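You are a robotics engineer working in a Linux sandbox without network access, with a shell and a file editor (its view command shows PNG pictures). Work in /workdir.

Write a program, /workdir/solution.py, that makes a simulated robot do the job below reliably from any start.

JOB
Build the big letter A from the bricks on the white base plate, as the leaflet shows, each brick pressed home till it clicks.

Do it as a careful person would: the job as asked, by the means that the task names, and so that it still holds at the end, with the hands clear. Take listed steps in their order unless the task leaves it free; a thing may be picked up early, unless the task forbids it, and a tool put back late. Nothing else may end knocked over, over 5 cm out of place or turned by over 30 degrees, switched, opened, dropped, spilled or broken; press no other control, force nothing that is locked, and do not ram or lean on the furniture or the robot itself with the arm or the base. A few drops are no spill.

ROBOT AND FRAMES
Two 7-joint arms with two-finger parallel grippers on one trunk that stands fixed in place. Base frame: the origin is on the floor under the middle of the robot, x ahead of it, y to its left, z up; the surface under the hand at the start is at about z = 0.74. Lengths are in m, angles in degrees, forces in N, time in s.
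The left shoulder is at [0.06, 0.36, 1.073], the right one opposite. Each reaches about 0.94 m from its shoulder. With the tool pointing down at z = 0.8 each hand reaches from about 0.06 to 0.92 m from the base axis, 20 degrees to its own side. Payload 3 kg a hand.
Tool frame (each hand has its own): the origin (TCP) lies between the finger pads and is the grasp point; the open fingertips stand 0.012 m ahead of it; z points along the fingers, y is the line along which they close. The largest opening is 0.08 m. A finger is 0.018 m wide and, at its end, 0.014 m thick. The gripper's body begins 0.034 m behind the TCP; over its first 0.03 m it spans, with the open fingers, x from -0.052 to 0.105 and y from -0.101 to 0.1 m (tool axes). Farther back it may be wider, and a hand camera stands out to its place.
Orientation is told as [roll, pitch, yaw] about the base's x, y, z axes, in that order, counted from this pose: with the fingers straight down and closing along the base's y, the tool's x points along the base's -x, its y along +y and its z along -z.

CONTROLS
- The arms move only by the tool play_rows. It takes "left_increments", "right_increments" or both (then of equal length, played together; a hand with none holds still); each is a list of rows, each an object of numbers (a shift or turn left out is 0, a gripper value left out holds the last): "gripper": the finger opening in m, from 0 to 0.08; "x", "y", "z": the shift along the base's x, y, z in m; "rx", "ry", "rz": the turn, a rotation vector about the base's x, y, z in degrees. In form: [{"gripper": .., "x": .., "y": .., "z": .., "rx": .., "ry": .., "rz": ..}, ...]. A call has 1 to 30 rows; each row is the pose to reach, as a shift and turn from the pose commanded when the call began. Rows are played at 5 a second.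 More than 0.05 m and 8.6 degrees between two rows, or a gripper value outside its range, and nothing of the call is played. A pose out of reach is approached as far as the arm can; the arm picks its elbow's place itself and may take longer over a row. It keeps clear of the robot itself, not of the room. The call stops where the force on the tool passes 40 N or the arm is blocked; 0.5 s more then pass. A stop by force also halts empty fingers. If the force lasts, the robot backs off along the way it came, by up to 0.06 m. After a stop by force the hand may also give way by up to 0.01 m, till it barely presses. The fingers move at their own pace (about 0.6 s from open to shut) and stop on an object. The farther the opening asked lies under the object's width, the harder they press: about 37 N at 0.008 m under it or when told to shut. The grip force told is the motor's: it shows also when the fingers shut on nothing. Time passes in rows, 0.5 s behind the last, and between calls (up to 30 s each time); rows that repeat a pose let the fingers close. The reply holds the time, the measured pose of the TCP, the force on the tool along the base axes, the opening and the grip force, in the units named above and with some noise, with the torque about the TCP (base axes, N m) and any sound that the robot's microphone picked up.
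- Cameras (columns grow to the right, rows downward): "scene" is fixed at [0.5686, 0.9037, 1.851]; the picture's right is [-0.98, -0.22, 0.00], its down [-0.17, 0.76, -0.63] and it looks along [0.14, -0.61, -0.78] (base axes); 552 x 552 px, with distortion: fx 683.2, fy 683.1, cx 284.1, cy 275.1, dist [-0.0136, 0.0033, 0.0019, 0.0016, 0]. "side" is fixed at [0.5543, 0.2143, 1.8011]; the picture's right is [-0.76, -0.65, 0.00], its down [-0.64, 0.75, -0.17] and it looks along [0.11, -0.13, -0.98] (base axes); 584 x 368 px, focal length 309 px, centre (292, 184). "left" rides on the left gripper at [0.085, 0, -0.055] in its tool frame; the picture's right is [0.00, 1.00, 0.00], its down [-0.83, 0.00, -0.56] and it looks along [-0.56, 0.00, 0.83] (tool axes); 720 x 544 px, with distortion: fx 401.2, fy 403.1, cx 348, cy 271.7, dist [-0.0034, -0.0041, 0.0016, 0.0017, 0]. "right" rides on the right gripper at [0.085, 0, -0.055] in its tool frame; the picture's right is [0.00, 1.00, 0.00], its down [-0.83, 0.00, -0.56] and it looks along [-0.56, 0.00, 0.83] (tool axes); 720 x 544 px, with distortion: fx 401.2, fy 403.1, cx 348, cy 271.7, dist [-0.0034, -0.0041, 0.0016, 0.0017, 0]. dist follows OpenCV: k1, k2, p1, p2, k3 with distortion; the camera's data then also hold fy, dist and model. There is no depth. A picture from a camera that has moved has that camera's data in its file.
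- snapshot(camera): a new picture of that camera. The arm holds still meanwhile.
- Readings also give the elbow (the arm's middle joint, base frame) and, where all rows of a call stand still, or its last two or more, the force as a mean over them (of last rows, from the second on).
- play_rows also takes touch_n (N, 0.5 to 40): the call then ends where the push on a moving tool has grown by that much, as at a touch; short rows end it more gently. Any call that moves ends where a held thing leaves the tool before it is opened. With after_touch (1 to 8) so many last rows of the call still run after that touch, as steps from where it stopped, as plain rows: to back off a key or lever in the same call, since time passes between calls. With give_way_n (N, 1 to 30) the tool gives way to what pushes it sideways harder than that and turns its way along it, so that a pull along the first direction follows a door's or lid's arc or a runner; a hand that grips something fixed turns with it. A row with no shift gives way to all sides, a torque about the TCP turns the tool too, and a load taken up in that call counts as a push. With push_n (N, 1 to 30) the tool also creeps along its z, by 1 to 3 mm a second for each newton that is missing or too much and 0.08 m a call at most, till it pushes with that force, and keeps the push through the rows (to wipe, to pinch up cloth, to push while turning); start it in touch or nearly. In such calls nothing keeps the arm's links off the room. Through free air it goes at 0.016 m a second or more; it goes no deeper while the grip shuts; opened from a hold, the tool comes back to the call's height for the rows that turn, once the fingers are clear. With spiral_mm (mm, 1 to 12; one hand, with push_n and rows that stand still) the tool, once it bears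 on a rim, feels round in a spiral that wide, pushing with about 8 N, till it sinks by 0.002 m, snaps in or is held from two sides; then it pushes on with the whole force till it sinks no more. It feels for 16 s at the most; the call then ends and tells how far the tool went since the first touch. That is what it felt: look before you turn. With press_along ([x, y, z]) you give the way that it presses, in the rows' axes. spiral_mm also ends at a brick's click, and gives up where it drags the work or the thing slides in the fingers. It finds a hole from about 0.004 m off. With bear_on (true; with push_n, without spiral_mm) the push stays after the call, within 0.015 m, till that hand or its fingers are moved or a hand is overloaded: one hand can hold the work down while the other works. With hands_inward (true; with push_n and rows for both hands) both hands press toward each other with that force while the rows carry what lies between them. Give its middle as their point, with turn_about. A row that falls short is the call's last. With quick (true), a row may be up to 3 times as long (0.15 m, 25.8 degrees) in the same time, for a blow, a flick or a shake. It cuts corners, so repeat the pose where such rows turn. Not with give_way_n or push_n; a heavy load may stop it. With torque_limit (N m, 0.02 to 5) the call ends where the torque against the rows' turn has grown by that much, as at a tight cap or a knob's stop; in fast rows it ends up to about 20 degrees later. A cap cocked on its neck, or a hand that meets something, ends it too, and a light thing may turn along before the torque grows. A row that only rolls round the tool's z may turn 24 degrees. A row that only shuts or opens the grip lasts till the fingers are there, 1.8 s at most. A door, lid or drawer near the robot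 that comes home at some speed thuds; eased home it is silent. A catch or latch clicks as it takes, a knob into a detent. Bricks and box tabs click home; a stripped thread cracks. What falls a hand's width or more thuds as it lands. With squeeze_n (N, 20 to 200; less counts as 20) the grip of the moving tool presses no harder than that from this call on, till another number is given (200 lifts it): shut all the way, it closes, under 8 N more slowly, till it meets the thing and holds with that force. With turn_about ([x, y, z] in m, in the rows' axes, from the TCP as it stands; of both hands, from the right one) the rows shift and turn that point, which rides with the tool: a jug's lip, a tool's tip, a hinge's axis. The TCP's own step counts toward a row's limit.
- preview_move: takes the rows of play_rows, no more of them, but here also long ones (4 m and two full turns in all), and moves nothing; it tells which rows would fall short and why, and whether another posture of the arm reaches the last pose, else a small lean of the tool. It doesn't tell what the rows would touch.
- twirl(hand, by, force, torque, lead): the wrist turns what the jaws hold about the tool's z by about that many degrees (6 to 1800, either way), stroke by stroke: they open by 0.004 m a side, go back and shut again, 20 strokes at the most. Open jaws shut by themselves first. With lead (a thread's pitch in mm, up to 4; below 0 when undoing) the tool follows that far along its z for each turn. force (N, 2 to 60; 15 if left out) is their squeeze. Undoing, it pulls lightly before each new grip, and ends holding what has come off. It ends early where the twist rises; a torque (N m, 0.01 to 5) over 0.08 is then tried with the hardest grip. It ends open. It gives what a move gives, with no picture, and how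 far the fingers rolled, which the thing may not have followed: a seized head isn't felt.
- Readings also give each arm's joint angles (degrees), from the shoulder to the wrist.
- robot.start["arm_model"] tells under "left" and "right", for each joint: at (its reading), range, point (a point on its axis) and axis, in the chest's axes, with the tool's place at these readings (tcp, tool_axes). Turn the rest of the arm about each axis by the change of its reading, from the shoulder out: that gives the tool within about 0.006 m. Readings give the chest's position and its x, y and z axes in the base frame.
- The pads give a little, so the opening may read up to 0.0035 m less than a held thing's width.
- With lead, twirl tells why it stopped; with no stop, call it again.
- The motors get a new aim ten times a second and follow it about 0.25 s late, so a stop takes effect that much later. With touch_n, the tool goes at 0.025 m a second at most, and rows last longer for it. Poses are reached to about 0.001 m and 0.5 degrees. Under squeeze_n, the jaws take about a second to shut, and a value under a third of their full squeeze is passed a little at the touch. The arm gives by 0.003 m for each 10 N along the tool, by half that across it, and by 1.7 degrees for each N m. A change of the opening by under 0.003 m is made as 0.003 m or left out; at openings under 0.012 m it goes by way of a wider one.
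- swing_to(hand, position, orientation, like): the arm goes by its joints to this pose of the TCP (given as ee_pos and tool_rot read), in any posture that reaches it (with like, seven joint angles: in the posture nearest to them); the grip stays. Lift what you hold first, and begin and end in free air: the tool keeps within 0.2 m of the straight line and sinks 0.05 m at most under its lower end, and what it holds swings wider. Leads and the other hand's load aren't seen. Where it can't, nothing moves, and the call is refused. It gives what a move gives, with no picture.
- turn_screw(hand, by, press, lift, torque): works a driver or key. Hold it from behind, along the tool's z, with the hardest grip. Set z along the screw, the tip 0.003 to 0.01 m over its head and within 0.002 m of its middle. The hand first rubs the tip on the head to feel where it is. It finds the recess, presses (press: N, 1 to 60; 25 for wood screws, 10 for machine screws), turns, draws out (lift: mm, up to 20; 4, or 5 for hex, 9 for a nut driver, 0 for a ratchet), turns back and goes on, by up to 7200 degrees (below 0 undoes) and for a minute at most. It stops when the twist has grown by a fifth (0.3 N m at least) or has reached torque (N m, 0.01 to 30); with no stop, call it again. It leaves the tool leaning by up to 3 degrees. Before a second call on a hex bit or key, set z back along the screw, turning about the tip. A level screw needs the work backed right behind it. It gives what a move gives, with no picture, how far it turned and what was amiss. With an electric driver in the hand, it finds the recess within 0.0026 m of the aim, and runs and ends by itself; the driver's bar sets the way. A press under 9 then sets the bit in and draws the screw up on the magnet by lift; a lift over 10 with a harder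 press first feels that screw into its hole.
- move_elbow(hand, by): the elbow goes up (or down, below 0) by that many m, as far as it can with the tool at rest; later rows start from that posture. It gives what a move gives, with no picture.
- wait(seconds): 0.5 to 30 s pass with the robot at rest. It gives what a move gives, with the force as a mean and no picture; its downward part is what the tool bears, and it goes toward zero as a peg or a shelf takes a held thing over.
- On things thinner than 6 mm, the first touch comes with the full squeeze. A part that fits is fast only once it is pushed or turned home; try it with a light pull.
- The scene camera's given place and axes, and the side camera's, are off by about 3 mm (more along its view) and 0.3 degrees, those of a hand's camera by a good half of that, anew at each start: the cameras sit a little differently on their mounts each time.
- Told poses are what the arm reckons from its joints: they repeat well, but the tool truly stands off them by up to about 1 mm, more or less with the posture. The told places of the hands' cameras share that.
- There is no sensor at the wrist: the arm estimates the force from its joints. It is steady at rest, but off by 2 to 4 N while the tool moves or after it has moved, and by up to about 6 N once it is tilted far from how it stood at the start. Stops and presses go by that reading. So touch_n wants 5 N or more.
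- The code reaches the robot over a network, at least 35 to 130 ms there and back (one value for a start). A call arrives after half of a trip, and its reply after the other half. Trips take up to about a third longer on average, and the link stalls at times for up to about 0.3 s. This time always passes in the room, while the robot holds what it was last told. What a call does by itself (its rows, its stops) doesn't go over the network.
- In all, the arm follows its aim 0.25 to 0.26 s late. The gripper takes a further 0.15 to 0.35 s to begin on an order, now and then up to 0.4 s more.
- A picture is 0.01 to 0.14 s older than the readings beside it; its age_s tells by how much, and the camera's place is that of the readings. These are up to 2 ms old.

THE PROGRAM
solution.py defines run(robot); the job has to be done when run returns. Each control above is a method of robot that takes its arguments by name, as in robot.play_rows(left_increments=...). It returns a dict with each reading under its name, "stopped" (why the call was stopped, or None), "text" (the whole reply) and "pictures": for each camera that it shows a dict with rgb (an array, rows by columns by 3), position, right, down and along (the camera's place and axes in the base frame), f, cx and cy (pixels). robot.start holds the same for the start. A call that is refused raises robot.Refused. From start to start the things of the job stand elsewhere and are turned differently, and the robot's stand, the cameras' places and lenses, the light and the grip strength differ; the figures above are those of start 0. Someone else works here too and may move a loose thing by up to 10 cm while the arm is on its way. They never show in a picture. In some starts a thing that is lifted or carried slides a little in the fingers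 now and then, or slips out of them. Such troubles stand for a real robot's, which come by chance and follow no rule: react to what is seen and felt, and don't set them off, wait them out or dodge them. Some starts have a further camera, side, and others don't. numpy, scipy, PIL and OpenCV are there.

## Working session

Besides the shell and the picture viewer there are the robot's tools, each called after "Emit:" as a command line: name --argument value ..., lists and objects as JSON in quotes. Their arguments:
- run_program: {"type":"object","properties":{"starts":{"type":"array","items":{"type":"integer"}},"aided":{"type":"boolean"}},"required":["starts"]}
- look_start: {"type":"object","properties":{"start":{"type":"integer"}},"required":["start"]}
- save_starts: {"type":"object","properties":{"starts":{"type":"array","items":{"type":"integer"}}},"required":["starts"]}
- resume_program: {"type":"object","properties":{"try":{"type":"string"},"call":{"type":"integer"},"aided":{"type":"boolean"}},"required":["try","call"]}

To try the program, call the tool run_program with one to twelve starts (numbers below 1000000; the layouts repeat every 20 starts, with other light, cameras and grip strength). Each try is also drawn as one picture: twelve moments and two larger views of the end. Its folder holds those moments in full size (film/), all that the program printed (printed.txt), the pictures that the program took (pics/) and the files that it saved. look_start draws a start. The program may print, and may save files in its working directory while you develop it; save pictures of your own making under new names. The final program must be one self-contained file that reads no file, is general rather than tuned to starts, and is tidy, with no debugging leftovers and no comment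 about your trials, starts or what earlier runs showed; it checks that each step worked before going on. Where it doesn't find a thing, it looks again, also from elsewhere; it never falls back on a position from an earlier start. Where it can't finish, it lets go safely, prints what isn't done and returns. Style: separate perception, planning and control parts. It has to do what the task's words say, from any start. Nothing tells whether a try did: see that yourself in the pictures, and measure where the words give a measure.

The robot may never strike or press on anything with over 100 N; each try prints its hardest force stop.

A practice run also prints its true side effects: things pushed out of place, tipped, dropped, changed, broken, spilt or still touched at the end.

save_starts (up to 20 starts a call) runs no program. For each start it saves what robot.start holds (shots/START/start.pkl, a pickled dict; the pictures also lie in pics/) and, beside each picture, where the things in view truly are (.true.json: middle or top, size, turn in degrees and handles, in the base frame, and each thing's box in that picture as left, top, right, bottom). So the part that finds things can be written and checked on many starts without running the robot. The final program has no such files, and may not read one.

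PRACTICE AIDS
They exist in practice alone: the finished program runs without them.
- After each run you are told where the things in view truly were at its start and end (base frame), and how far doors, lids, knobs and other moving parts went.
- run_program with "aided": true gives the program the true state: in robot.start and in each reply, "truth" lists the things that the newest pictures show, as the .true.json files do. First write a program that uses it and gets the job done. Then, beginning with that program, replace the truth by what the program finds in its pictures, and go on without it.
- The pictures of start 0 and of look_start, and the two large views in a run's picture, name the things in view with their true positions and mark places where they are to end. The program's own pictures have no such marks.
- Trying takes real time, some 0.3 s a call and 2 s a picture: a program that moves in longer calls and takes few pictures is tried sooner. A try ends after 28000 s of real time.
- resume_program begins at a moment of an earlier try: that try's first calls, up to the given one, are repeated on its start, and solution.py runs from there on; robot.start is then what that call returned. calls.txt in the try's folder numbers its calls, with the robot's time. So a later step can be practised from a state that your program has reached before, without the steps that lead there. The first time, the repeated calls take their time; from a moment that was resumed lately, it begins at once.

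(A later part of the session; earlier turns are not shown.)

```bash
cd /workdir && wc -l dev/src/*.py && cat dev/build.sh && cat dev/src/00_head.py dev/src/10_geo.py dev/src/20_view.py
```

```text
   19 dev/src/00_head.py
  219 dev/src/10_geo.py
  241 dev/src/20_view.py
  294 dev/src/30_find.py
  269 dev/src/40_plan.py
  135 dev/src/50_arm.py
  369 dev/src/60_job.py
   69 dev/src/90_debug.py
 1615 total
#!/bin/bash
cat /workdir/dev/src/[0-9]*.py > /workdir/dev/lib.py
cp /workdir/dev/lib.py /workdir/solution.py
"""Build the big letter A of the leaflet from bricks on the white base plate.

Parts: geometry and models, perception, planning, control, and the job that joins them.
Lengths are in metres, angles in degrees; a pose is a 4 x 4 matrix in the base frame.
"""
import bisect
import contextlib
import copy
import functools
import heapq
import itertools
from collections import namedtuple

import cv2
import numpy as np
from scipy.spatial import ConvexHull
from scipy.spatial.transform import Rotation



# ============================================================ geometry and models

PITCH, BRICK_H, PLATE_H = 0.016, 0.0192, 0.0064
STUD_H, STUD_R, HOLE_R = 0.0042, 0.0047, 0.0028
WALL, TUBE_R = 0.0028, 0.0048
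SEAM = 0.0002          # by which a body's side stands back from the stud grid
SLOPE_TOE = 0.0071     # height of a sloped brick's low end
SLOPE_CREST = 0.0       # where it begins to fall
TABLE_Z = 0.74
X, Y, Z = np.eye(3)


def pose(position=(0, 0, 0), rotation=np.eye(3)):
    T = np.eye(4)
    T[:3, :3], T[:3, 3] = rotation, position
    return T


def turn(axis, angle):
    return Rotation.from_rotvec(np.asarray(axis, float) * angle, degrees=True).as_matrix()


def flat_pose(x, y, z, yaw):
    return pose((x, y, z), turn(Z, yaw))


def shifted(T, shift):
    return pose(T[:3, 3] + shift, T[:3, :3])


def nudged(T, change, pivot):
    """T shifted and turned (degrees) about a point of its own, in the base's axes."""
    R = turn(change[3:], 1.0)
    point = apply(T, pivot)
    return pose(point + change[:3] + R @ (T[:3, 3] - point), R @ T[:3, :3])


def blend(A, B, share):
    """The pose that lies that share of the way from A to B."""
    return nudged(A, share * change_between(A, B), np.zeros(3))


def change_between(A, B):
    return np.r_[B[:3, 3] - A[:3, 3], rotvec(B[:3, :3] @ A[:3, :3].T)]


def inverse(T):
    return pose(-T[:3, :3].T @ T[:3, 3], T[:3, :3].T)


def apply(T, points):
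    return np.asarray(points, float) @ T[:3, :3].T + T[:3, 3]


def rotvec(R):
    return Rotation.from_matrix(R).as_rotvec(degrees=True)


def distance(A, B):
    return np.linalg.norm(A[:3, 3] - B[:3, 3])


def angle_between(A, B):
    return np.degrees(np.arccos(np.clip((np.trace(A[:3, :3].T @ B[:3, :3]) - 1) / 2, -1, 1)))


def heading(v):
    return np.degrees(np.arctan2(v[1], v[0]))


def wrap(angle):
    return (angle + 180) % 360 - 180


def unit(v):
    return v / np.linalg.norm(v, axis=-1, keepdims=True)


def tilt_of(T):
    return np.degrees(np.arccos(np.clip(T[2, 2], -1, 1)))


def swing(a, b):
    """The shortest turn that takes the direction a to the direction b."""
    return Rotation.align_vectors([b], [a])[0].as_matrix()


def grid(*axes):
    return np.array(list(itertools.product(*axes)), float)


def raster(low, high, cell, z):
    """Points at height z as rows (along y) and columns (along x)."""
    xs, ys = np.meshgrid(np.arange(low[0], high[0], cell), np.arange(low[1], high[1], cell))
    return np.stack([xs, ys, np.full_like(xs, z)], -1)


Box = namedtuple("Box", "pose low high")


def corners_of(box):
    return apply(box.pose, grid(*zip(box.low, box.high)))


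OUTLINE, CREASE, HOLE = range(3)    # kinds of edges; a HOLE has its darker side on the left


class Shape:
    """A brick or the plate: a prism with studs. Its origin is the middle of its underside,
    x runs along its length; a sloped brick has its studs at -x and falls towards +x."""

    def __init__(self, name, columns, rows, height, sloped=False):
        a, b = columns * PITCH / 2 - SEAM, rows * PITCH / 2 - SEAM
        self.name, self.sloped = name, sloped
        self.low, self.high = np.array([-a, -b, 0.0]), np.array([a, b, height])
        self.centre = (self.low + self.high) / 2
        top = [(a, SLOPE_TOE), (SLOPE_CREST, height)] if sloped else [(a, height)]
        profile = np.array([(-a, 0.0), (a, 0.0), *top, (-a, height)])
        xs, ys = ((np.arange(n) - (n - 1) / 2) * PITCH for n in (columns, rows))
        self.studs = grid(xs[:1] if sloped else xs, ys, [height + STUD_H])
        self.tubes = grid(xs[1:] - PITCH / 2, [0], [0])
        self.blocks = [(self.low, np.array([x, b, z])) for x, z in np.linspace(top[0], top[-1], 5 if sloped else 1)]
        self.edges = []     # two ends, and the normals of the two faces that meet there
        sides = unit(np.roll(profile, -1, 0) - profile)
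        normals = np.c_[sides[:, 1], 0 * sides[:, 0], -sides[:, 0]]
        for i, (x, z) in enumerate(profile):
            x2, z2 = profile[(i + 1) % len(profile)]
            self.edges.append(np.array([(x, -b, z), (x, b, z), normals[i - 1], normals[i]]))
            self.edges += [np.array([(x, s * b, z), (x2, s * b, z2), normals[i], s * Y]) for s in (-1, 1)]
        ring = np.array([turn(Z, angle) @ X for angle in range(0, 360, 45)])
        points = np.vstack([[(x, y, z) for x, z in profile for y in (-b, b)],
                            (self.studs[:, None] + STUD_R * ring).reshape(-1, 3)])
        self.hull = points[ConvexHull(points).vertices]
        self.bases = [-Z, Y, -Y, -X, normals[2]] if sloped else [-Z, Z, Y, X]   # the faces it can lie on
        self.turns = [np.eye(4)] if sloped else [np.eye(4), flat_pose(0, 0, 0, 180)]   # these leave it the same

    def box(self, T):
        return Box(T, self.low, self.high + STUD_H * Z)

    def resting(self, rotation, point):
        """The pose with that rotation, its middle above the point and its lowest corner level with it."""
        middle, lowest = rotation @ self.centre, (self.hull @ rotation[2]).min()
        return pose(point - np.array([middle[0], middle[1], lowest]), rotation)


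PLATE = Shape("base plate", 14, 6, PLATE_H)
SHORT, MIDDLE, LONG = (Shape(f"2x{n}", n, 2, BRICK_H) for n in (3, 6, 10))
SLOPE = Shape("sloped 2x2", 2, 2, BRICK_H, sloped=True)

TRAY = np.array([0.139, 0.134, 0.015])     # half its length, half its width, and the height of its rim
TRAY_WALL, TRAY_FLOOR = 0.007, 0.005


def rim_boxes(tray):
    a, b, _ = TRAY
    return [Box(tray @ half, np.array(low), TRAY) for half in SHORT.turns
            for low in ((a - TRAY_WALL, -b, 0), (-a, b - TRAY_WALL, 0))]


Kind = namedtuple("Kind", "colour shape")


class Brick:
    """A brick of some kind with its pose."""

    def __init__(self, kind, T):
        self.kind, self.shape, self.pose = kind, kind.shape, T
        self.name = f"{kind.colour} {kind.shape.name} brick"
        self.box, self.middle, self.hull = self.shape.box(T), apply(T, self.shape.centre), apply(T, self.shape.hull)
        self.foot, self.top = self.hull[:, 2].min(), self.hull[:, 2].max()

    def carried(self, T):
        return Brick(self.kind, T @ self.pose)


# The leaflet's layers from the plate up: colour, shape, and the bricks' middles in studs from the plate's middle.
LAYERS = [("blue", SHORT, (-4.5, 4.5)), ("orange", SHORT, (-4.5, 4.5)), ("red", SHORT, (-3.5, 3.5)),
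          ("green", SHORT, (-3.5, 3.5)), ("yellow", LONG, (0,)), ("blue", SHORT, (-2.5, 2.5)),
          ("orange", SHORT, (-2.5, 2.5)), ("pink", MIDDLE, (0,)), ("pink", SLOPE, (-1, 1))]
LETTER = [Brick(Kind(colour, shape), flat_pose(x * PITCH, 0, PLATE_H + level * BRICK_H, 180 * (x < 0)))
          for level, (colour, shape, xs) in enumerate(LAYERS) for x in xs]
KINDS = list(dict.fromkeys(brick.kind for brick in LETTER))


def supports(slot):
    """The studs that enter a brick of the letter, in its own frame: one array for each thing it stands on."""
    groups = [apply(inverse(slot.pose), studs)
              for studs in [PLATE.studs] + [apply(brick.pose, brick.shape.studs) for brick in LETTER]]
    groups = [studs[np.all((studs > slot.shape.low) & (studs < slot.shape.high), 1)] for studs in groups]
    return [studs for studs in groups if len(studs)]


DOWN = np.diag([-1.0, 1.0, -1.0])      # the tool's axes with the fingers straight down
CAMERA_MOUNT = pose((0.085, 0, -0.055), turn(Z, 90) @ turn(X, -34.2))
FINGERTIP, WIDE_OPEN = 0.0124, 0.08


def finger_boxes(tool, opening):
    """The two fingertips and the two shanks."""
    h = opening / 2
    return [Box(tool @ side, np.array(low), np.array(high))
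            for low, high in (((-0.009, h, -0.012), (0.009, h + 0.0145, FINGERTIP)),
                              ((-0.011, h + 0.004, -0.036), (0.011, h + 0.027, -0.012)))
            for side in SHORT.turns]


def under_fingertips(tool, opening):
    """Boxes for what the outer parts of the fingertips would rest on."""
    return [Box(tool @ side, np.array((-0.009, opening / 2 + 0.011, FINGERTIP)),
                np.array((0.009, opening / 2 + 0.02, FINGERTIP + 0.02))) for side in SHORT.turns]


def hand_boxes(tool, opening):
    """The fingers, the gripper's body, the box on its back, the camera and the wrist."""
    return finger_boxes(tool, opening) + [Box(tool, np.array(low), np.array(high)) for low, high in (
        ((-0.028, -0.101, -0.11), (0.028, 0.101, -0.034)), ((-0.052, -0.035, -0.10), (0, 0.035, -0.0455)),
        ((0, -0.03, -0.10), (0.105, 0.03, -0.056)), ((-0.05, -0.05, -0.26), (0.05, 0.05, -0.11)))]


# ============================================================ perception: pictures and edge models

# Each brick colour's range of hues, and the least saturation at its two ends, once white is white.
COLOURS = {"pink": ((-55, -12), (0.15, 0.15)), "red": ((-12, 8), (0.18, 0.25)), "orange": ((8, 27), (0.22, 0.48)),
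           "yellow": ((30, 48), (0.55, 0.52)), "green": ((105, 170), (0.12, 0.12)), "blue": ((205, 250), (0.2, 0.2))}
GAMMA = 2.0     # blur mixes amounts of light, so edges are located in the pixel values raised to this power


class View:
    """One picture of a hand's camera. mount: the camera's true pose in the tool's frame."""

    def __init__(self, picture, mount=CAMERA_MOUNT, white=np.ones(3)):
        u, _, vt = np.linalg.svd(np.array([picture[k] for k in ("right", "down", "along")], float).T)
        self.tool = pose(picture["position"], u @ vt) @ inverse(CAMERA_MOUNT)
        self.pose = self.tool @ mount
        self.eye = self.pose[:3, 3]
        self.f = np.array([picture["f"], picture.get("fy", picture["f"])], float)
        self.c = np.array([picture["cx"], picture["cy"]], float)
        self.dist = np.array(picture.get("dist", np.zeros(5)), float)
        self.rgb = cv2.GaussianBlur(np.asarray(picture["rgb"], np.float32), (0, 0), 0.7)
        self.light = cv2.GaussianBlur(np.asarray(picture["rgb"], np.float32) ** GAMMA, (0, 0), 0.7)
        self.size = np.array(self.rgb.shape[1::-1])
        hsv = cv2.cvtColor(cv2.GaussianBlur(self.rgb, (0, 0), 0.8) / white.astype(np.float32), cv2.COLOR_RGB2HSV)
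        self.hue, self.saturation = (hsv[..., 0] + 70) % 360 - 70, hsv[..., 1]
        self.masks = {colour: (self.hue >= hues[0]) & (self.hue < hues[1])
                      & (self.saturation > np.interp(self.hue, hues, least)) for colour, (hues, least) in COLOURS.items()}
        self.coloured = np.any(list(self.masks.values()), 0)
        self.blockers = []      # boxes that hide what lies behind them

    def project(self, points):
        p = (np.asarray(points, float) - self.eye) @ self.pose[:3, :3]
        x, y = np.moveaxis(np.clip(p[..., :2] / np.maximum(p[..., 2:], 1e-4), -2, 2), -1, 0)
        k1, k2, p1, p2, k3 = self.dist
        r2 = x * x + y * y
        radial = 1 + r2 * (k1 + r2 * (k2 + r2 * k3))
        return np.stack([x * radial + 2 * p1 * x * y + p2 * (r2 + 2 * x * x),
                         y * radial + p1 * (r2 + 2 * y * y) + 2 * p2 * x * y], -1) * self.f + self.c

    def through(self, points, z):
        """Where the lines of sight to these points pass the height z."""
        rays = unit(points - self.eye)
        return self.eye + rays * (z - self.eye[2]) / np.minimum(rays[..., 2:], -0.2)

    def on_level(self, pixels, z):
        """The points at height z that pixels show, to within the lens's slight distortion."""
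        xy = (pixels - self.c) / self.f
        return self.through(apply(self.pose, np.concatenate([xy, np.ones_like(xy[..., :1])], -1)), z)

    def pixel_size(self, point):
        return np.linalg.norm(point - self.eye) / self.f[0]

    def shows(self, points, margin=3):
        """Which points are in the picture and not behind a blocker."""
        pixels = self.project(points)
        seen = np.all((pixels >= margin) & (pixels <= self.size - 1 - margin), -1)
        for T, low, high in self.blockers:
            back = inverse(T)
            seen[seen] = ~behind_boxes(apply(back, points[seen]), apply(back, self.eye), [low], [high])
        return seen

    def silhouette(self, bodies, margin=0):
        """The mask of the pixels that convex bodies cover, each given by its corners."""
        mask = np.zeros(self.hue.shape, np.uint8)
        for corners in bodies:
            cv2.fillConvexPoly(mask, cv2.convexHull(np.round(self.project(corners)).astype(np.int32)), 1)
        return cv2.dilate(mask, np.ones((2 * margin + 1,) * 2, np.uint8)) > 0

    def hidden(self):
        return self.silhouette([corners_of(box) for box in self.blockers])

    def without(self, boxes):
        """The same picture with further blockers."""
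        other = copy.copy(self)
        other.blockers = self.blockers + list(boxes)
        return other


def sample(image, pixels):
    """The image's values at a two-dimensional array of pixels; 0 outside it."""
    return cv2.remap(image, pixels.astype(np.float32), None, cv2.INTER_LINEAR)


def behind_boxes(points, eye, lows, highs):
    """Which points have one of the axis-parallel boxes between them and the eye."""
    way = eye - points
    way = np.where(np.abs(way) < 1e-9, 1e-9, way)[..., None, :]
    a, b = (np.asarray(lows) - points[..., None, :]) / way, (np.asarray(highs) - points[..., None, :]) / way
    enter, leave = np.minimum(a, b).max(-1), np.maximum(a, b).min(-1)
    return np.any((leave > np.maximum(enter, 0)) & (enter < 1), -1)


Edges = namedtuple("Edges", "points tangents kinds parts")


def line_points(a, b, step, kind):
    n = max(2, int(np.linalg.norm(b - a) / step))
    return a + (np.arange(n)[:, None] + 0.5) / n * (b - a), np.tile(unit(b - a), (n, 1)), kind


def hole_points(centres, radius, step, way):
    n = int(np.clip(2 * np.pi * radius / step, 8, 16))
    c, s = np.cos(np.arange(n) * 2 * np.pi / n), np.sin(np.arange(n) * 2 * np.pi / n)
    return ((centres[:, None] + radius * np.c_[c, s, 0 * c]).reshape(-1, 3),
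            np.tile(way * np.c_[-s, c, 0 * c], (len(centres), 1)), HOLE)


class Assembly:
    """The edge model of shapes that are joined square to each other; the first one gives its frame."""

    def __init__(self, shape, bricks=()):
        self.parts = [(shape, np.eye(4))] + [(brick.shape, brick.pose) for brick in bricks]
        self.pivot = shape.centre

    def edges(self, view, T):
        """Points on the edges that a view shows of it at the pose T."""
        eye = apply(inverse(T), view.eye)
        found, solids = [], []
        for index, (shape, place) in enumerate(self.parts):
            local_eye = apply(inverse(place), eye)
            step = 4 * view.pixel_size(apply(T @ place, shape.centre))
            pieces = [hole_points(shape.studs[unit(local_eye - shape.studs)[:, 2] > 0.25], HOLE_R, step, 1),
                      hole_points(shape.tubes[unit(local_eye - shape.tubes)[:, 2] < -0.25], TUBE_R, step, -1)]
            for a, b, *normals in shape.edges:
                facing = [n @ unit(local_eye - a) > 0.03 for n in normals]
                if any(facing):
                    pieces.append(line_points(a, b, step, CREASE if all(facing) else OUTLINE))
            found += [(apply(place, p), t @ place[:3, :3].T, np.full(len(p), kind), np.full(len(p), index))
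                      for p, t, kind in pieces]
            solids += [apply(place, block) for block in shape.blocks]
        points, tangents, kinds, owners = (np.concatenate(column) for column in zip(*found))
        keep = view.shows(apply(T, points))
        keep[keep] = ~behind_boxes(points[keep], eye, np.min(solids, 1) + 3e-4, np.max(solids, 1) - 3e-4)
        studs = np.vstack([apply(place, shape.studs) for shape, place in self.parts])
        body = keep & (kinds != HOLE)
        keep[body] = ~behind_boxes(points[body], eye, studs - (STUD_R, STUD_R, STUD_H), studs + (STUD_R, STUD_R, 0))
        return Edges(points[keep], tangents[keep], kinds[keep], owners[keep])


class Pads:
    """The edge model of the wide open fingers' black pads, in the tool's frame."""
    pivot = CAMERA_MOUNT[:3, 3]
    BORDERS = np.array([[(7.75, 50.1, 10.4), (7.75, 43.0, 10.4)], [(7.75, 50.1, -6.1), (7.75, 50.1, 10.4)],
                        [(-7.8, 47.9, -6.1), (7.75, 47.9, -6.1)], [(-7.8, 43.0, -6.1), (-7.8, 47.9, -6.1)]]) / 1000

    def edges(self, view, T):
        lines = np.vstack([self.BORDERS, self.BORDERS[:, ::-1] * (1, -1, 1)])
        points = np.vstack([np.linspace(a, b, 16)[2:-2] for a, b in lines])
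        tangents = np.repeat(unit(lines[:, 1] - lines[:, 0]), 12, 0)
        return Edges(points, tangents, np.full(len(points), HOLE), np.zeros(len(points), int))


class Rim:
    """The edge model of a tray's rim, without its round corners."""
    pivot = np.zeros(3)

    def edges(self, view, T):
        corners = TRAY * [(1, 1, 1), (-1, 1, 1), (-1, -1, 1), (1, -1, 1)]
        points = np.vstack([np.linspace(a, b, 40)[3:-3] for a, b in zip(corners, np.roll(corners, -1, 0))])
        tangents = np.repeat(unit(np.roll(corners, -1, 0) - corners), 34, 0)
        keep = view.shows(apply(T, points))
        return Edges(points[keep], tangents[keep], np.full(keep.sum(), OUTLINE), np.zeros(keep.sum(), int))


def trace(view, T, edges):
    """The model points' pixels, and the edges' directions and normals there."""
    pixels = view.project(apply(T, edges.points))
    along = unit(view.project(apply(T, edges.points + 1e-4 * edges.tangents)) - pixels + 1e-12)
    return pixels, along, np.c_[-along[:, 1], along[:, 0]]


def contrast(step, is_hole):
    return np.where(is_hole, step.sum(-1) / 3 ** 0.5, np.linalg.norm(step, axis=-1))


def best_guess(view, model, T, guesses, blur):
    """Of poses near T, the one that lays the model's edges on the most contrast."""
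    edges = model.edges(view, T)
    if len(edges.points) < 12:
        return T
    edges = Edges(*(column[::1 + len(column) // 500] for column in edges))
    normals = trace(view, T, edges)[2]
    image = cv2.GaussianBlur(np.log(view.rgb + 15), (0, 0), blur / 2)
    pixels = view.project(np.array([apply(guess, edges.points) for guess in guesses]))
    steps = sample(image, pixels + blur * normals) - sample(image, pixels - blur * normals)
    return guesses[np.argmax(np.tanh(contrast(steps, edges.kinds == HOLE) / 0.35).mean(1))]


def find_edges(view, T, edges, reach):
    """For each model point: its pixel, its normal there, how far along that the picture's edge lies,
    and how sure that edge is."""
    pixels, along, normals = trace(view, T, edges)
    steps = np.arange(-reach - 1, reach + 1.01, 0.5)
    lines = pixels[:, None] + steps[:, None] * normals[:, None]
    light = sum(sample(view.light, np.clip(lines + k * along[:, None], 0, view.size - 1)) for k in (-1, 0, 1)) / 3
    level = np.maximum(np.mean(light ** (1 / GAMMA), (1, 2)), 10)
    strength = contrast(light[:, 2:] - light[:, :-2], (edges.kinds == HOLE)[:, None])
    strength /= GAMMA * level[:, None] ** (GAMMA - 1)
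    left, here, right = strength[:, :-2], strength[:, 1:-1], strength[:, 2:]
    steps = steps[2:-2]
    peaks = np.where((here >= left) & (here > right), np.sqrt(np.maximum(here, 0)), 0)
    best = np.argmax(peaks * np.exp(-0.5 * (steps / (0.8 * reach)) ** 2), 1)
    rows = np.arange(len(best))
    left, here, right = left[rows, best], here[rows, best], right[rows, best]
    offsets = steps[best] + 0.25 * np.clip((right - left) / np.maximum(2 * here - left - right, 1e-6), -1, 1)
    brightness = np.clip(level / 100, 0.15, 1)
    return pixels, normals, offsets, np.clip((peaks[rows, best] ** 2 / brightness ** 0.5 - 2.0) / 8.0, 0, 1)


class Fit(namedtuple("Fit", "pose edges hit")):
    """A model's pose, its points in view, and which of them lie on an edge of the picture."""

    def share(self, chosen=True, unseen=0.0):
        """The share of the chosen points that hit; `unseen` if too few of them are in view."""
        hits = self.hit[np.broadcast_to(chosen, self.hit.shape)]
        return hits.mean() if len(hits) >= 16 else unseen


def refine(view, model, T, slack, reaches=(5, 4, 3, 2, 2, 2)):
    """Fit a model's edges to a picture, from the pose T on. slack: how far T may be off
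    (three shifts, three turns about the base's axes). reaches: how many pixels each round searches."""
    scale = np.r_[[1e-3] * 3, [1.0] * 3]
    prior = 1 / np.r_[np.asarray(slack) / scale, 0.02 if isinstance(model, Pads) else 0.5] ** 2
    start, change = T, np.zeros(7)      # the last number is by how many pixels the holes look wider
    for i, reach in enumerate(reaches):
        if i % 3 == 0:
            edges = model.edges(view, T)
        if len(edges.points) < 12:
            return Fit(T, edges, np.zeros(len(edges.points), bool))
        pixels, normals, offsets, sure = find_edges(view, T, edges, reach)
        moves = [view.project(apply(nudged(T, d / 100, model.pivot), edges.points)) - pixels for d in np.diag(scale)]
        J = np.c_[100 * np.sum(moves * normals, -1).T, edges.kinds == HOLE]
        offsets = offsets - J[:, 6] * change[6]
        step = np.zeros(7)
        for width in (0.5 * reach, 0.35 * reach, 0.25 * reach):
            weights = sure / (1 + ((offsets - J @ step) / width) ** 2) ** 2
            step = np.linalg.solve(J.T * weights @ J + np.diag(prior), J.T @ (weights * offsets) - prior * change)
        change += step
        T = nudged(start, change[:6] * scale, model.pivot)
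    return Fit(T, edges, (np.abs(offsets - J @ step) < 0.9) & (sure > 0.2))
```

```bash
cd /workdir && cat dev/src/30_find.py
```

```text
# ============================================================ perception: finding things

def mount_of(view):
    """A hand camera's true pose in the tool's frame, from the look of the open pads; None if that is unclear."""
    shifts = grid(np.arange(-7, 7.1), np.arange(-6, 6.1), np.arange(-6, 6.1, 1.5)) / 1000
    guess = best_guess(view, Pads(), view.tool, [shifted(view.tool, view.pose[:3, :3] @ s) for s in shifts], 3)
    fit = refine(view, Pads(), guess, [0.005] * 3 + [0.1] * 3, (4, 3, 3, 2, 2))
    return inverse(fit.pose) @ view.pose if fit.share() > 0.7 else None


def white_of(view):
    """The colour that the bright, nearly grey things (trays, plate, leaflet) have in a picture."""
    rgb = view.rgb[::3, ::3].reshape(-1, 3)
    rgb = rgb[(rgb.max(1) < 250) & (rgb.min(1) > 0.75 * np.median(rgb))]
    red, blue = np.log(rgb[:, 0] / rgb[:, 1]), np.log(rgb[:, 2] / rgb[:, 1])
    grey = rgb[(np.abs(red - 0.025) < 0.11) & (np.abs(blue + 0.05) < 0.11)]
    return np.median(grey / grey[:, 1:2], 0) if len(grey) > 300 else np.ones(3)


def upright(shape):
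    return headings(shape, [-Z])


def fallen(shape):
    return headings(shape, shape.bases[1:])


def leaning(shape):
    """Rotations of a brick that lies partly on something."""
    near = [swing(Z, base) @ turn(Z, way) @ turn(X, angle) @ Z
            for base in shape.bases for angle, step in ((14, 90), (30, 45)) for way in range(0, 360, step)]
    return headings(shape, near, 1.5)


def headings(shape, bases, coarse=1.0):
    """Rotations that lay a shape on one of these faces, all round, in steps that move its end by 4 mm."""
    count = int(2 * np.pi * np.linalg.norm(shape.high[:2]) / 0.004 / coarse)
    yaws = Rotation.from_euler("z", np.arange(count) * 2 * np.pi / count).as_matrix()
    return [R for base in bases
            for R in yaws[:count // len(shape.turns) if abs(base[2]) == 1 else count] @ swing(base, -Z)]


def silhouette_guesses(view, votes, blob, shape, rotations, count):
    """The poses on the table at which a shape's outline covers the most votes about a blob, with their scores."""
    cell, floor, level = 0.0016, TABLE_Z + 0.004, TABLE_Z + 0.016
    extent = view.on_level(np.argwhere(blob)[::7, ::-1], level)[:, :2]
    low, high = extent.min(0) - 0.035, extent.max(0) + 0.035
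    blurred = cv2.GaussianBlur(votes, (0, 0), 0.4 * cell / view.pixel_size(np.r_[extent[0], level]))
    patch = sample(blurred, view.project(raster(low, high, cell, level)))
    scored = []
    for R in rotations:
        T = shape.resting(R, np.r_[(low + high) / 2, floor])
        outline = (view.through(apply(T, shape.hull), level)[:, :2] - low) / cell
        corner = outline.min(0)
        template = np.zeros(np.ceil(outline.max(0) - corner + 1).astype(int)[::-1], np.float32)
        if np.all(np.less(template.shape, patch.shape)):
            cv2.fillConvexPoly(template, cv2.convexHull(np.round(8 * (outline - corner)).astype(np.int32)), 1, shift=3)
            _, score, _, at = cv2.minMaxLoc(cv2.matchTemplate(patch, template, cv2.TM_CCORR))
            scored.append((score, shifted(T, np.r_[(at - corner) * cell, 0])))
    guesses = []
    for score, T in sorted(scored, key=lambda entry: -entry[0]):
        if len(guesses) < count and score > 0 and all(angle_between(T, other) > 14 for _, other in guesses):
            guesses.append((score, T))
    return guesses


def colour_share(view, brick):
    """How much of what a picture shows at a brick's place has its colour."""
    inside = view.silhouette([brick.hull]) & ~view.hidden()
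    return view.masks[brick.kind.colour][inside].mean() if inside.sum() > 150 else 0.0


def fit_brick(view, kind, T, lean=3.0, least_in_view=0.4):
    """Fit a brick near the pose T. Returns it with a grade up to 0.75; above 0 the picture shows it there."""
    model, length = Assembly(kind.shape), kind.shape.high[0]
    shifts = grid(np.arange(-0.3, 0.301, 0.0015 / length) * length, (-0.0015, 0, 0.0015), [0])
    T = best_guess(view, model, T, [T @ pose(shift) for shift in shifts], max(1.5, 0.001 / view.pixel_size(T[:3, 3])))
    reach = np.clip(0.003 / view.pixel_size(T[:3, 3]), 4, 9)
    fit = refine(view, model, T, (0.01, 0.01, 0.004, lean, lean, 10), (reach, reach, 0.7 * reach, 3, 2, 2))
    brick = Brick(kind, fit.pose)
    in_view = view.shows(brick.hull).mean()
    body, holes = fit.share(fit.edges.kinds != HOLE), fit.share(fit.edges.kinds == HOLE, unseen=0.6)
    if in_view < least_in_view or holes < 0.3 or not -0.008 < brick.foot - TABLE_Z < 0.04:
        return brick, -1.0
    return brick, body + 0.5 * holes + colour_share(view, brick) - 1.75 - 0.3 * (1 - in_view)


def explain_blob(view, votes, blob, kinds, tumbled):
    """The brick that fits a patch of colour best, or None. Only tumbled bricks may lie other than upright."""
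    best, best_grade = None, 0.0
    for attitudes, count, lean in ((upright, 4, 3.0), (fallen, 12, 6.0), (leaning, 30, 12.0))[:3 if tumbled else 1]:
        guesses = [(score, kind, T) for kind in kinds for score, T in
                   silhouette_guesses(view, votes, blob, kind.shape, attitudes(kind.shape), count)]
        least = 0.6 * max([score for score, _, _ in guesses], default=0)
        for score, kind, T in guesses:
            brick, grade = fit_brick(view, kind, T, lean, 0.65) if score >= least else (None, 0)
            if grade > best_grade:
                best, best_grade = brick, grade
        if best_grade > (0.55 if attitudes is upright else 0.4):
            break
    return best


def find_bricks(view, known, kinds=KINDS, tumbled=False):
    """The loose bricks of these kinds that a picture shows whole, besides the known ones."""
    unclear = view.coloured | view.hidden()
    found = []
    for colour in dict.fromkeys(kind.colour for kind in kinds):
        untried = np.ones_like(unclear)
        while True:
            same = [brick.hull for brick in known + found if brick.kind.colour == colour]
            mask = view.masks[colour] & ~view.silhouette(same, 3)
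            blob = largest_blob(view, mask & untried)
            if blob is None:
                break
            votes = np.where(mask, 1.0, np.where(unclear, -0.2, -1.0)).astype(np.float32)
            brick = explain_blob(view, votes, blob, [kind for kind in kinds if kind.colour == colour], tumbled)
            if brick and all(np.linalg.norm(brick.middle - other.middle) > 0.015 for other in known + found):
                found.append(brick)
            else:
                untried &= ~blob
    return found


def largest_blob(view, mask):
    """The largest patch of a mask that is big and thick enough for a brick and not cut off, or None."""
    _, labels, stats, middles = cv2.connectedComponentsWithStats(
        cv2.morphologyEx(mask.astype(np.uint8), cv2.MORPH_OPEN, np.ones((5, 5), np.uint8)))
    for i in 1 + np.argsort(-stats[1:, cv2.CC_STAT_AREA]):
        spot = view.on_level(middles[i], TABLE_Z)
        area = stats[i, cv2.CC_STAT_AREA] * view.pixel_size(spot) ** 2
        whole = np.all(stats[i, :2] > 0) and np.all(stats[i, :2] + stats[i, 2:4] < view.size)
        if whole and unit(spot - view.eye)[2] < -0.4 and 0.0003 < area < 0.03:
            return labels == i
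    return None


def fit_build(view, built, T, span=0.006, doubt=0.05):
    """Fit the plate and the bricks on it, from a pose that is off by `span` at most; None if they aren't there."""
    model, slack = Assembly(PLATE, built), (0.01, 0.01, 0.003, 0.5, 0.5, 5)
    step = 3 * view.pixel_size(T[:3, 3])
    shifts = np.arange(-span, span + step / 2, step)
    nearest = apply(inverse(T), view.on_level(view.c, TABLE_Z)).clip(PLATE.low, PLATE.high)
    guesses = [nudged(T, change, nearest) for change in grid(shifts, shifts, [0], [0], [0], np.arange(-3, 3.1))]
    fit = refine(view, model, best_guess(view, model, T, guesses, 2), slack)
    if fit.share() < 0.4:
        return None
    # The studs look alike, so a place one stud away is taken instead if clearly fewer edges are amiss there.
    others = [refine(view, model, fit.pose @ pose(PITCH * way), slack, (2, 2)) for way in (X, -X, Y, -Y)]
    log("alias", len(built), span, [(int(one.hit.sum()), int((~one.hit).sum())) for one in [fit] + others])
    rival = max(others, key=lambda one: one.share())
    if rival.share() > fit.share() + doubt:
        fit = rival
    plate, outline = fit.edges.parts == 0, fit.edges.kinds == OUTLINE
    good = fit.share() > 0.55 and fit.share(~plate, 1.0) > 0.4 and fit.share(plate & outline, 1.0) > 0.3
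    return fit if good and fit.hit.sum() > 120 else None


def pale_rectangles(view, size, yaws):
    """Poses on the table at which a pale rectangle (half its length and width, its height) stands out
    from the wood around it, the best first."""
    cell, ring_width = 0.003, 0.012
    points = raster((0.2, -0.65), (1.05, 0.65), cell, TABLE_Z + size[2])
    pale = np.clip((0.14 - view.saturation) / 0.05, -1, 1)
    pale[view.coloured | view.hidden()] = 0
    votes = sample(cv2.blur(pale, (3, 3)), view.project(points))
    count = int((np.linalg.norm(size[:2]) + 2 * ring_width) / cell)
    offsets = np.stack(np.meshgrid(*[np.arange(-count, count + 1) * cell] * 2), -1)
    scores = []
    for yaw in yaws:
        outside = (np.abs(offsets @ turn(Z, yaw)[:2, :2]) - size[:2]).max(-1)
        inner, ring = (outside < 0) & (outside > -0.05), (outside >= 0) & (outside < ring_width)
        scores.append(cv2.filter2D(votes, -1, (inner / inner.sum() - ring / ring.sum()).astype(np.float32)))
    best, yaw_at = np.max(scores, 0), yaws[np.argmax(scores, 0)]
    while best.max() > 0:
        at = np.unravel_index(best.argmax(), best.shape)
        yield flat_pose(*points[at][:2], TABLE_Z, yaw_at[at])
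        best[np.linalg.norm(points - points[at], axis=-1) < size[1]] = 0


def find_build(view, built):
    """Look for the plate with the bricks on it anywhere in a picture; None if it isn't there."""
    for guess in itertools.islice(pale_rectangles(view, PLATE.high, np.arange(0, 180, 3)), 5):
        fits = [fit_build(view, built, guess @ half, 0.008, 0.0) for half in PLATE.turns]
        if any(fits):
            return max(filter(None, fits), key=lambda fit: fit.share())
    return None


def find_trays(view):
    """The poses of the trays whose rim a picture shows nearly all round."""
    guesses = itertools.islice(pale_rectangles(view, TRAY, np.arange(-44, 45, 2)), 2)
    fits = [refine(view, Rim(), guess, (0.01, 0.01, 0.002, 0.2, 0.2, 3), (6, 5, 4, 3, 2, 2)) for guess in guesses]
    return [fit.pose for fit in fits if fit.share() > 0.85 and fit.hit.sum() > 90]


def fit_held(view, held):
    """The held brick in the tool's frame as the picture shows it, from where it should be; None if unclear.
    Between the pads it can slide along them and swivel about the closing line."""
    model, expected = Assembly(held.shape), view.tool @ held.pose
    x, y, z = view.tool[:3, :3].T
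    grip = apply(inverse(held.pose), np.zeros(3))
    fits = []
    for span, swivels in ((0.003, [0]), (0.014, np.arange(-45, 45.1, 3))):
        shifts = np.arange(-span, span + 1e-6, 0.001 if len(swivels) == 1 else 0.002)
        for swivel in swivels:
            T = nudged(expected, np.r_[0, 0, 0, swivel * y], grip)
            T = best_guess(view, model, T, [shifted(T, a * x + b * z) for a, b in grid(shifts, shifts)], 4)
            fits.append(refine(view, model, T, [0.003] * 3 + [2] * 3, (6, 4, 3, 2, 2, 2)))
        fit = max(fits, key=lambda fit: fit.share())
        if fit.share() > 0.55 and fit.share(fit.edges.kinds == HOLE, 1.0) > 0.5:
            return Brick(held.kind, inverse(view.tool) @ fit.pose)
    return None


class Scene:
    """What is known of the table: the plate's pose, the bricks built on it (in its frame), the loose ones,
    and the trays."""

    def __init__(self):
        self.plate, self.built, self.loose, self.trays = None, [], [], []
        self.fresh = []         # the loose bricks that the last picture showed
        self.felt = []          # boxes where the fingers met something that no picture explains
        self.tumbled = set()    # the kinds of which a brick may lie other than upright

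    def structure(self):
        return [brick.carried(self.plate) for brick in self.built]

    def obstacles(self, besides=None):
        boxes = [brick.box for brick in self.structure() + self.loose if brick is not besides] + self.felt
        boxes += [box for tray in self.trays for box in rim_boxes(tray)]
        return boxes + ([] if self.plate is None else [PLATE.box(self.plate)])

    def floor_at(self, point):
        inside = any(np.all(np.abs(apply(inverse(tray), point))[:2] < TRAY[:2]) for tray in self.trays)
        return TABLE_Z + TRAY_FLOOR * inside

    def surplus(self, kind):
        """How many more bricks of a kind are known than the letter has."""
        return sum(brick.kind == kind for brick in self.built + self.loose) - sum(brick.kind == kind for brick in LETTER)

    def missing(self):
        return [kind for kind in KINDS if self.surplus(kind) < 0]

    def see_trays(self, view):
        for seen in find_trays(view):
            tray = flat_pose(seen[0, 3], seen[1, 3], TABLE_Z, heading(seen[:, 0]))
            self.trays = [other for other in self.trays if distance(tray, other) > TRAY[0]] + [tray]

    def see_bricks(self, view):
        """Follow the known bricks in a picture, forget those that are gone, and look for the missing ones."""
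        view = view.without(brick.box for brick in self.structure())
        fresh, unseen, doubtful = [], [], []
        for brick in self.loose:
            part = view.without(other.box for other in self.loose if other is not brick)
            sight = brick.middle - view.eye
            if part.shows(brick.hull).mean() < 0.5 or (unit(sight)[2] > -0.45 and np.linalg.norm(sight) > 0.2):
                unseen.append(brick)
                continue
            fitted, grade = fit_brick(part, brick.kind, brick.pose)
            if grade > (0.25 if brick.kind in self.tumbled else 0):
                fresh.append(fitted)
            elif colour_share(part, brick) > 0.4:
                doubtful.append(brick)
        self.loose = fresh + unseen
        for kind in self.missing():
            if kind in self.tumbled:
                fresh += find_bricks(view, self.structure() + fresh + unseen, [kind], tumbled=True)
        fresh += find_bricks(view, self.structure() + fresh + unseen)
        doubtful = [brick for brick in doubtful
                    if all(np.linalg.norm(brick.middle - other.middle) > 0.025 for other in fresh)]
        self.fresh, self.loose = fresh, fresh + unseen + doubtful
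        for brick in self.loose[::-1]:
            if self.surplus(brick.kind) > 0:
                self.loose.remove(brick)

    def see_build(self, view, anywhere=False):
        """Follow the plate with its bricks in a picture; returns the fit, or None if it wasn't seen."""
        view = view.without(brick.box for brick in self.loose)
        fit = None if self.plate is None else fit_build(view, self.built, self.plate)
        if fit is None and anywhere:
            fit = find_build(view, self.built)
        if fit:
            self.plate = fit.pose
        return fit

    def shows_newest(self, view):
        """Whether a picture shows the brick that was built in last at its place."""
        fit = self.see_build(view, anywhere=True)
        *others, newest = self.structure()
        view = view.without(brick.box for brick in others if brick.foot > newest.foot - 0.001)
        note(f"    newest: {fit and round(fit.share(), 2)} {fit and round(fit.share(fit.edges.parts == len(self.built)), 2)} {colour_share(view, newest):.2f}")
        return bool(fit) and fit.share(fit.edges.parts == len(self.built)) > 0.5 and colour_share(view, newest) > 0.4
```

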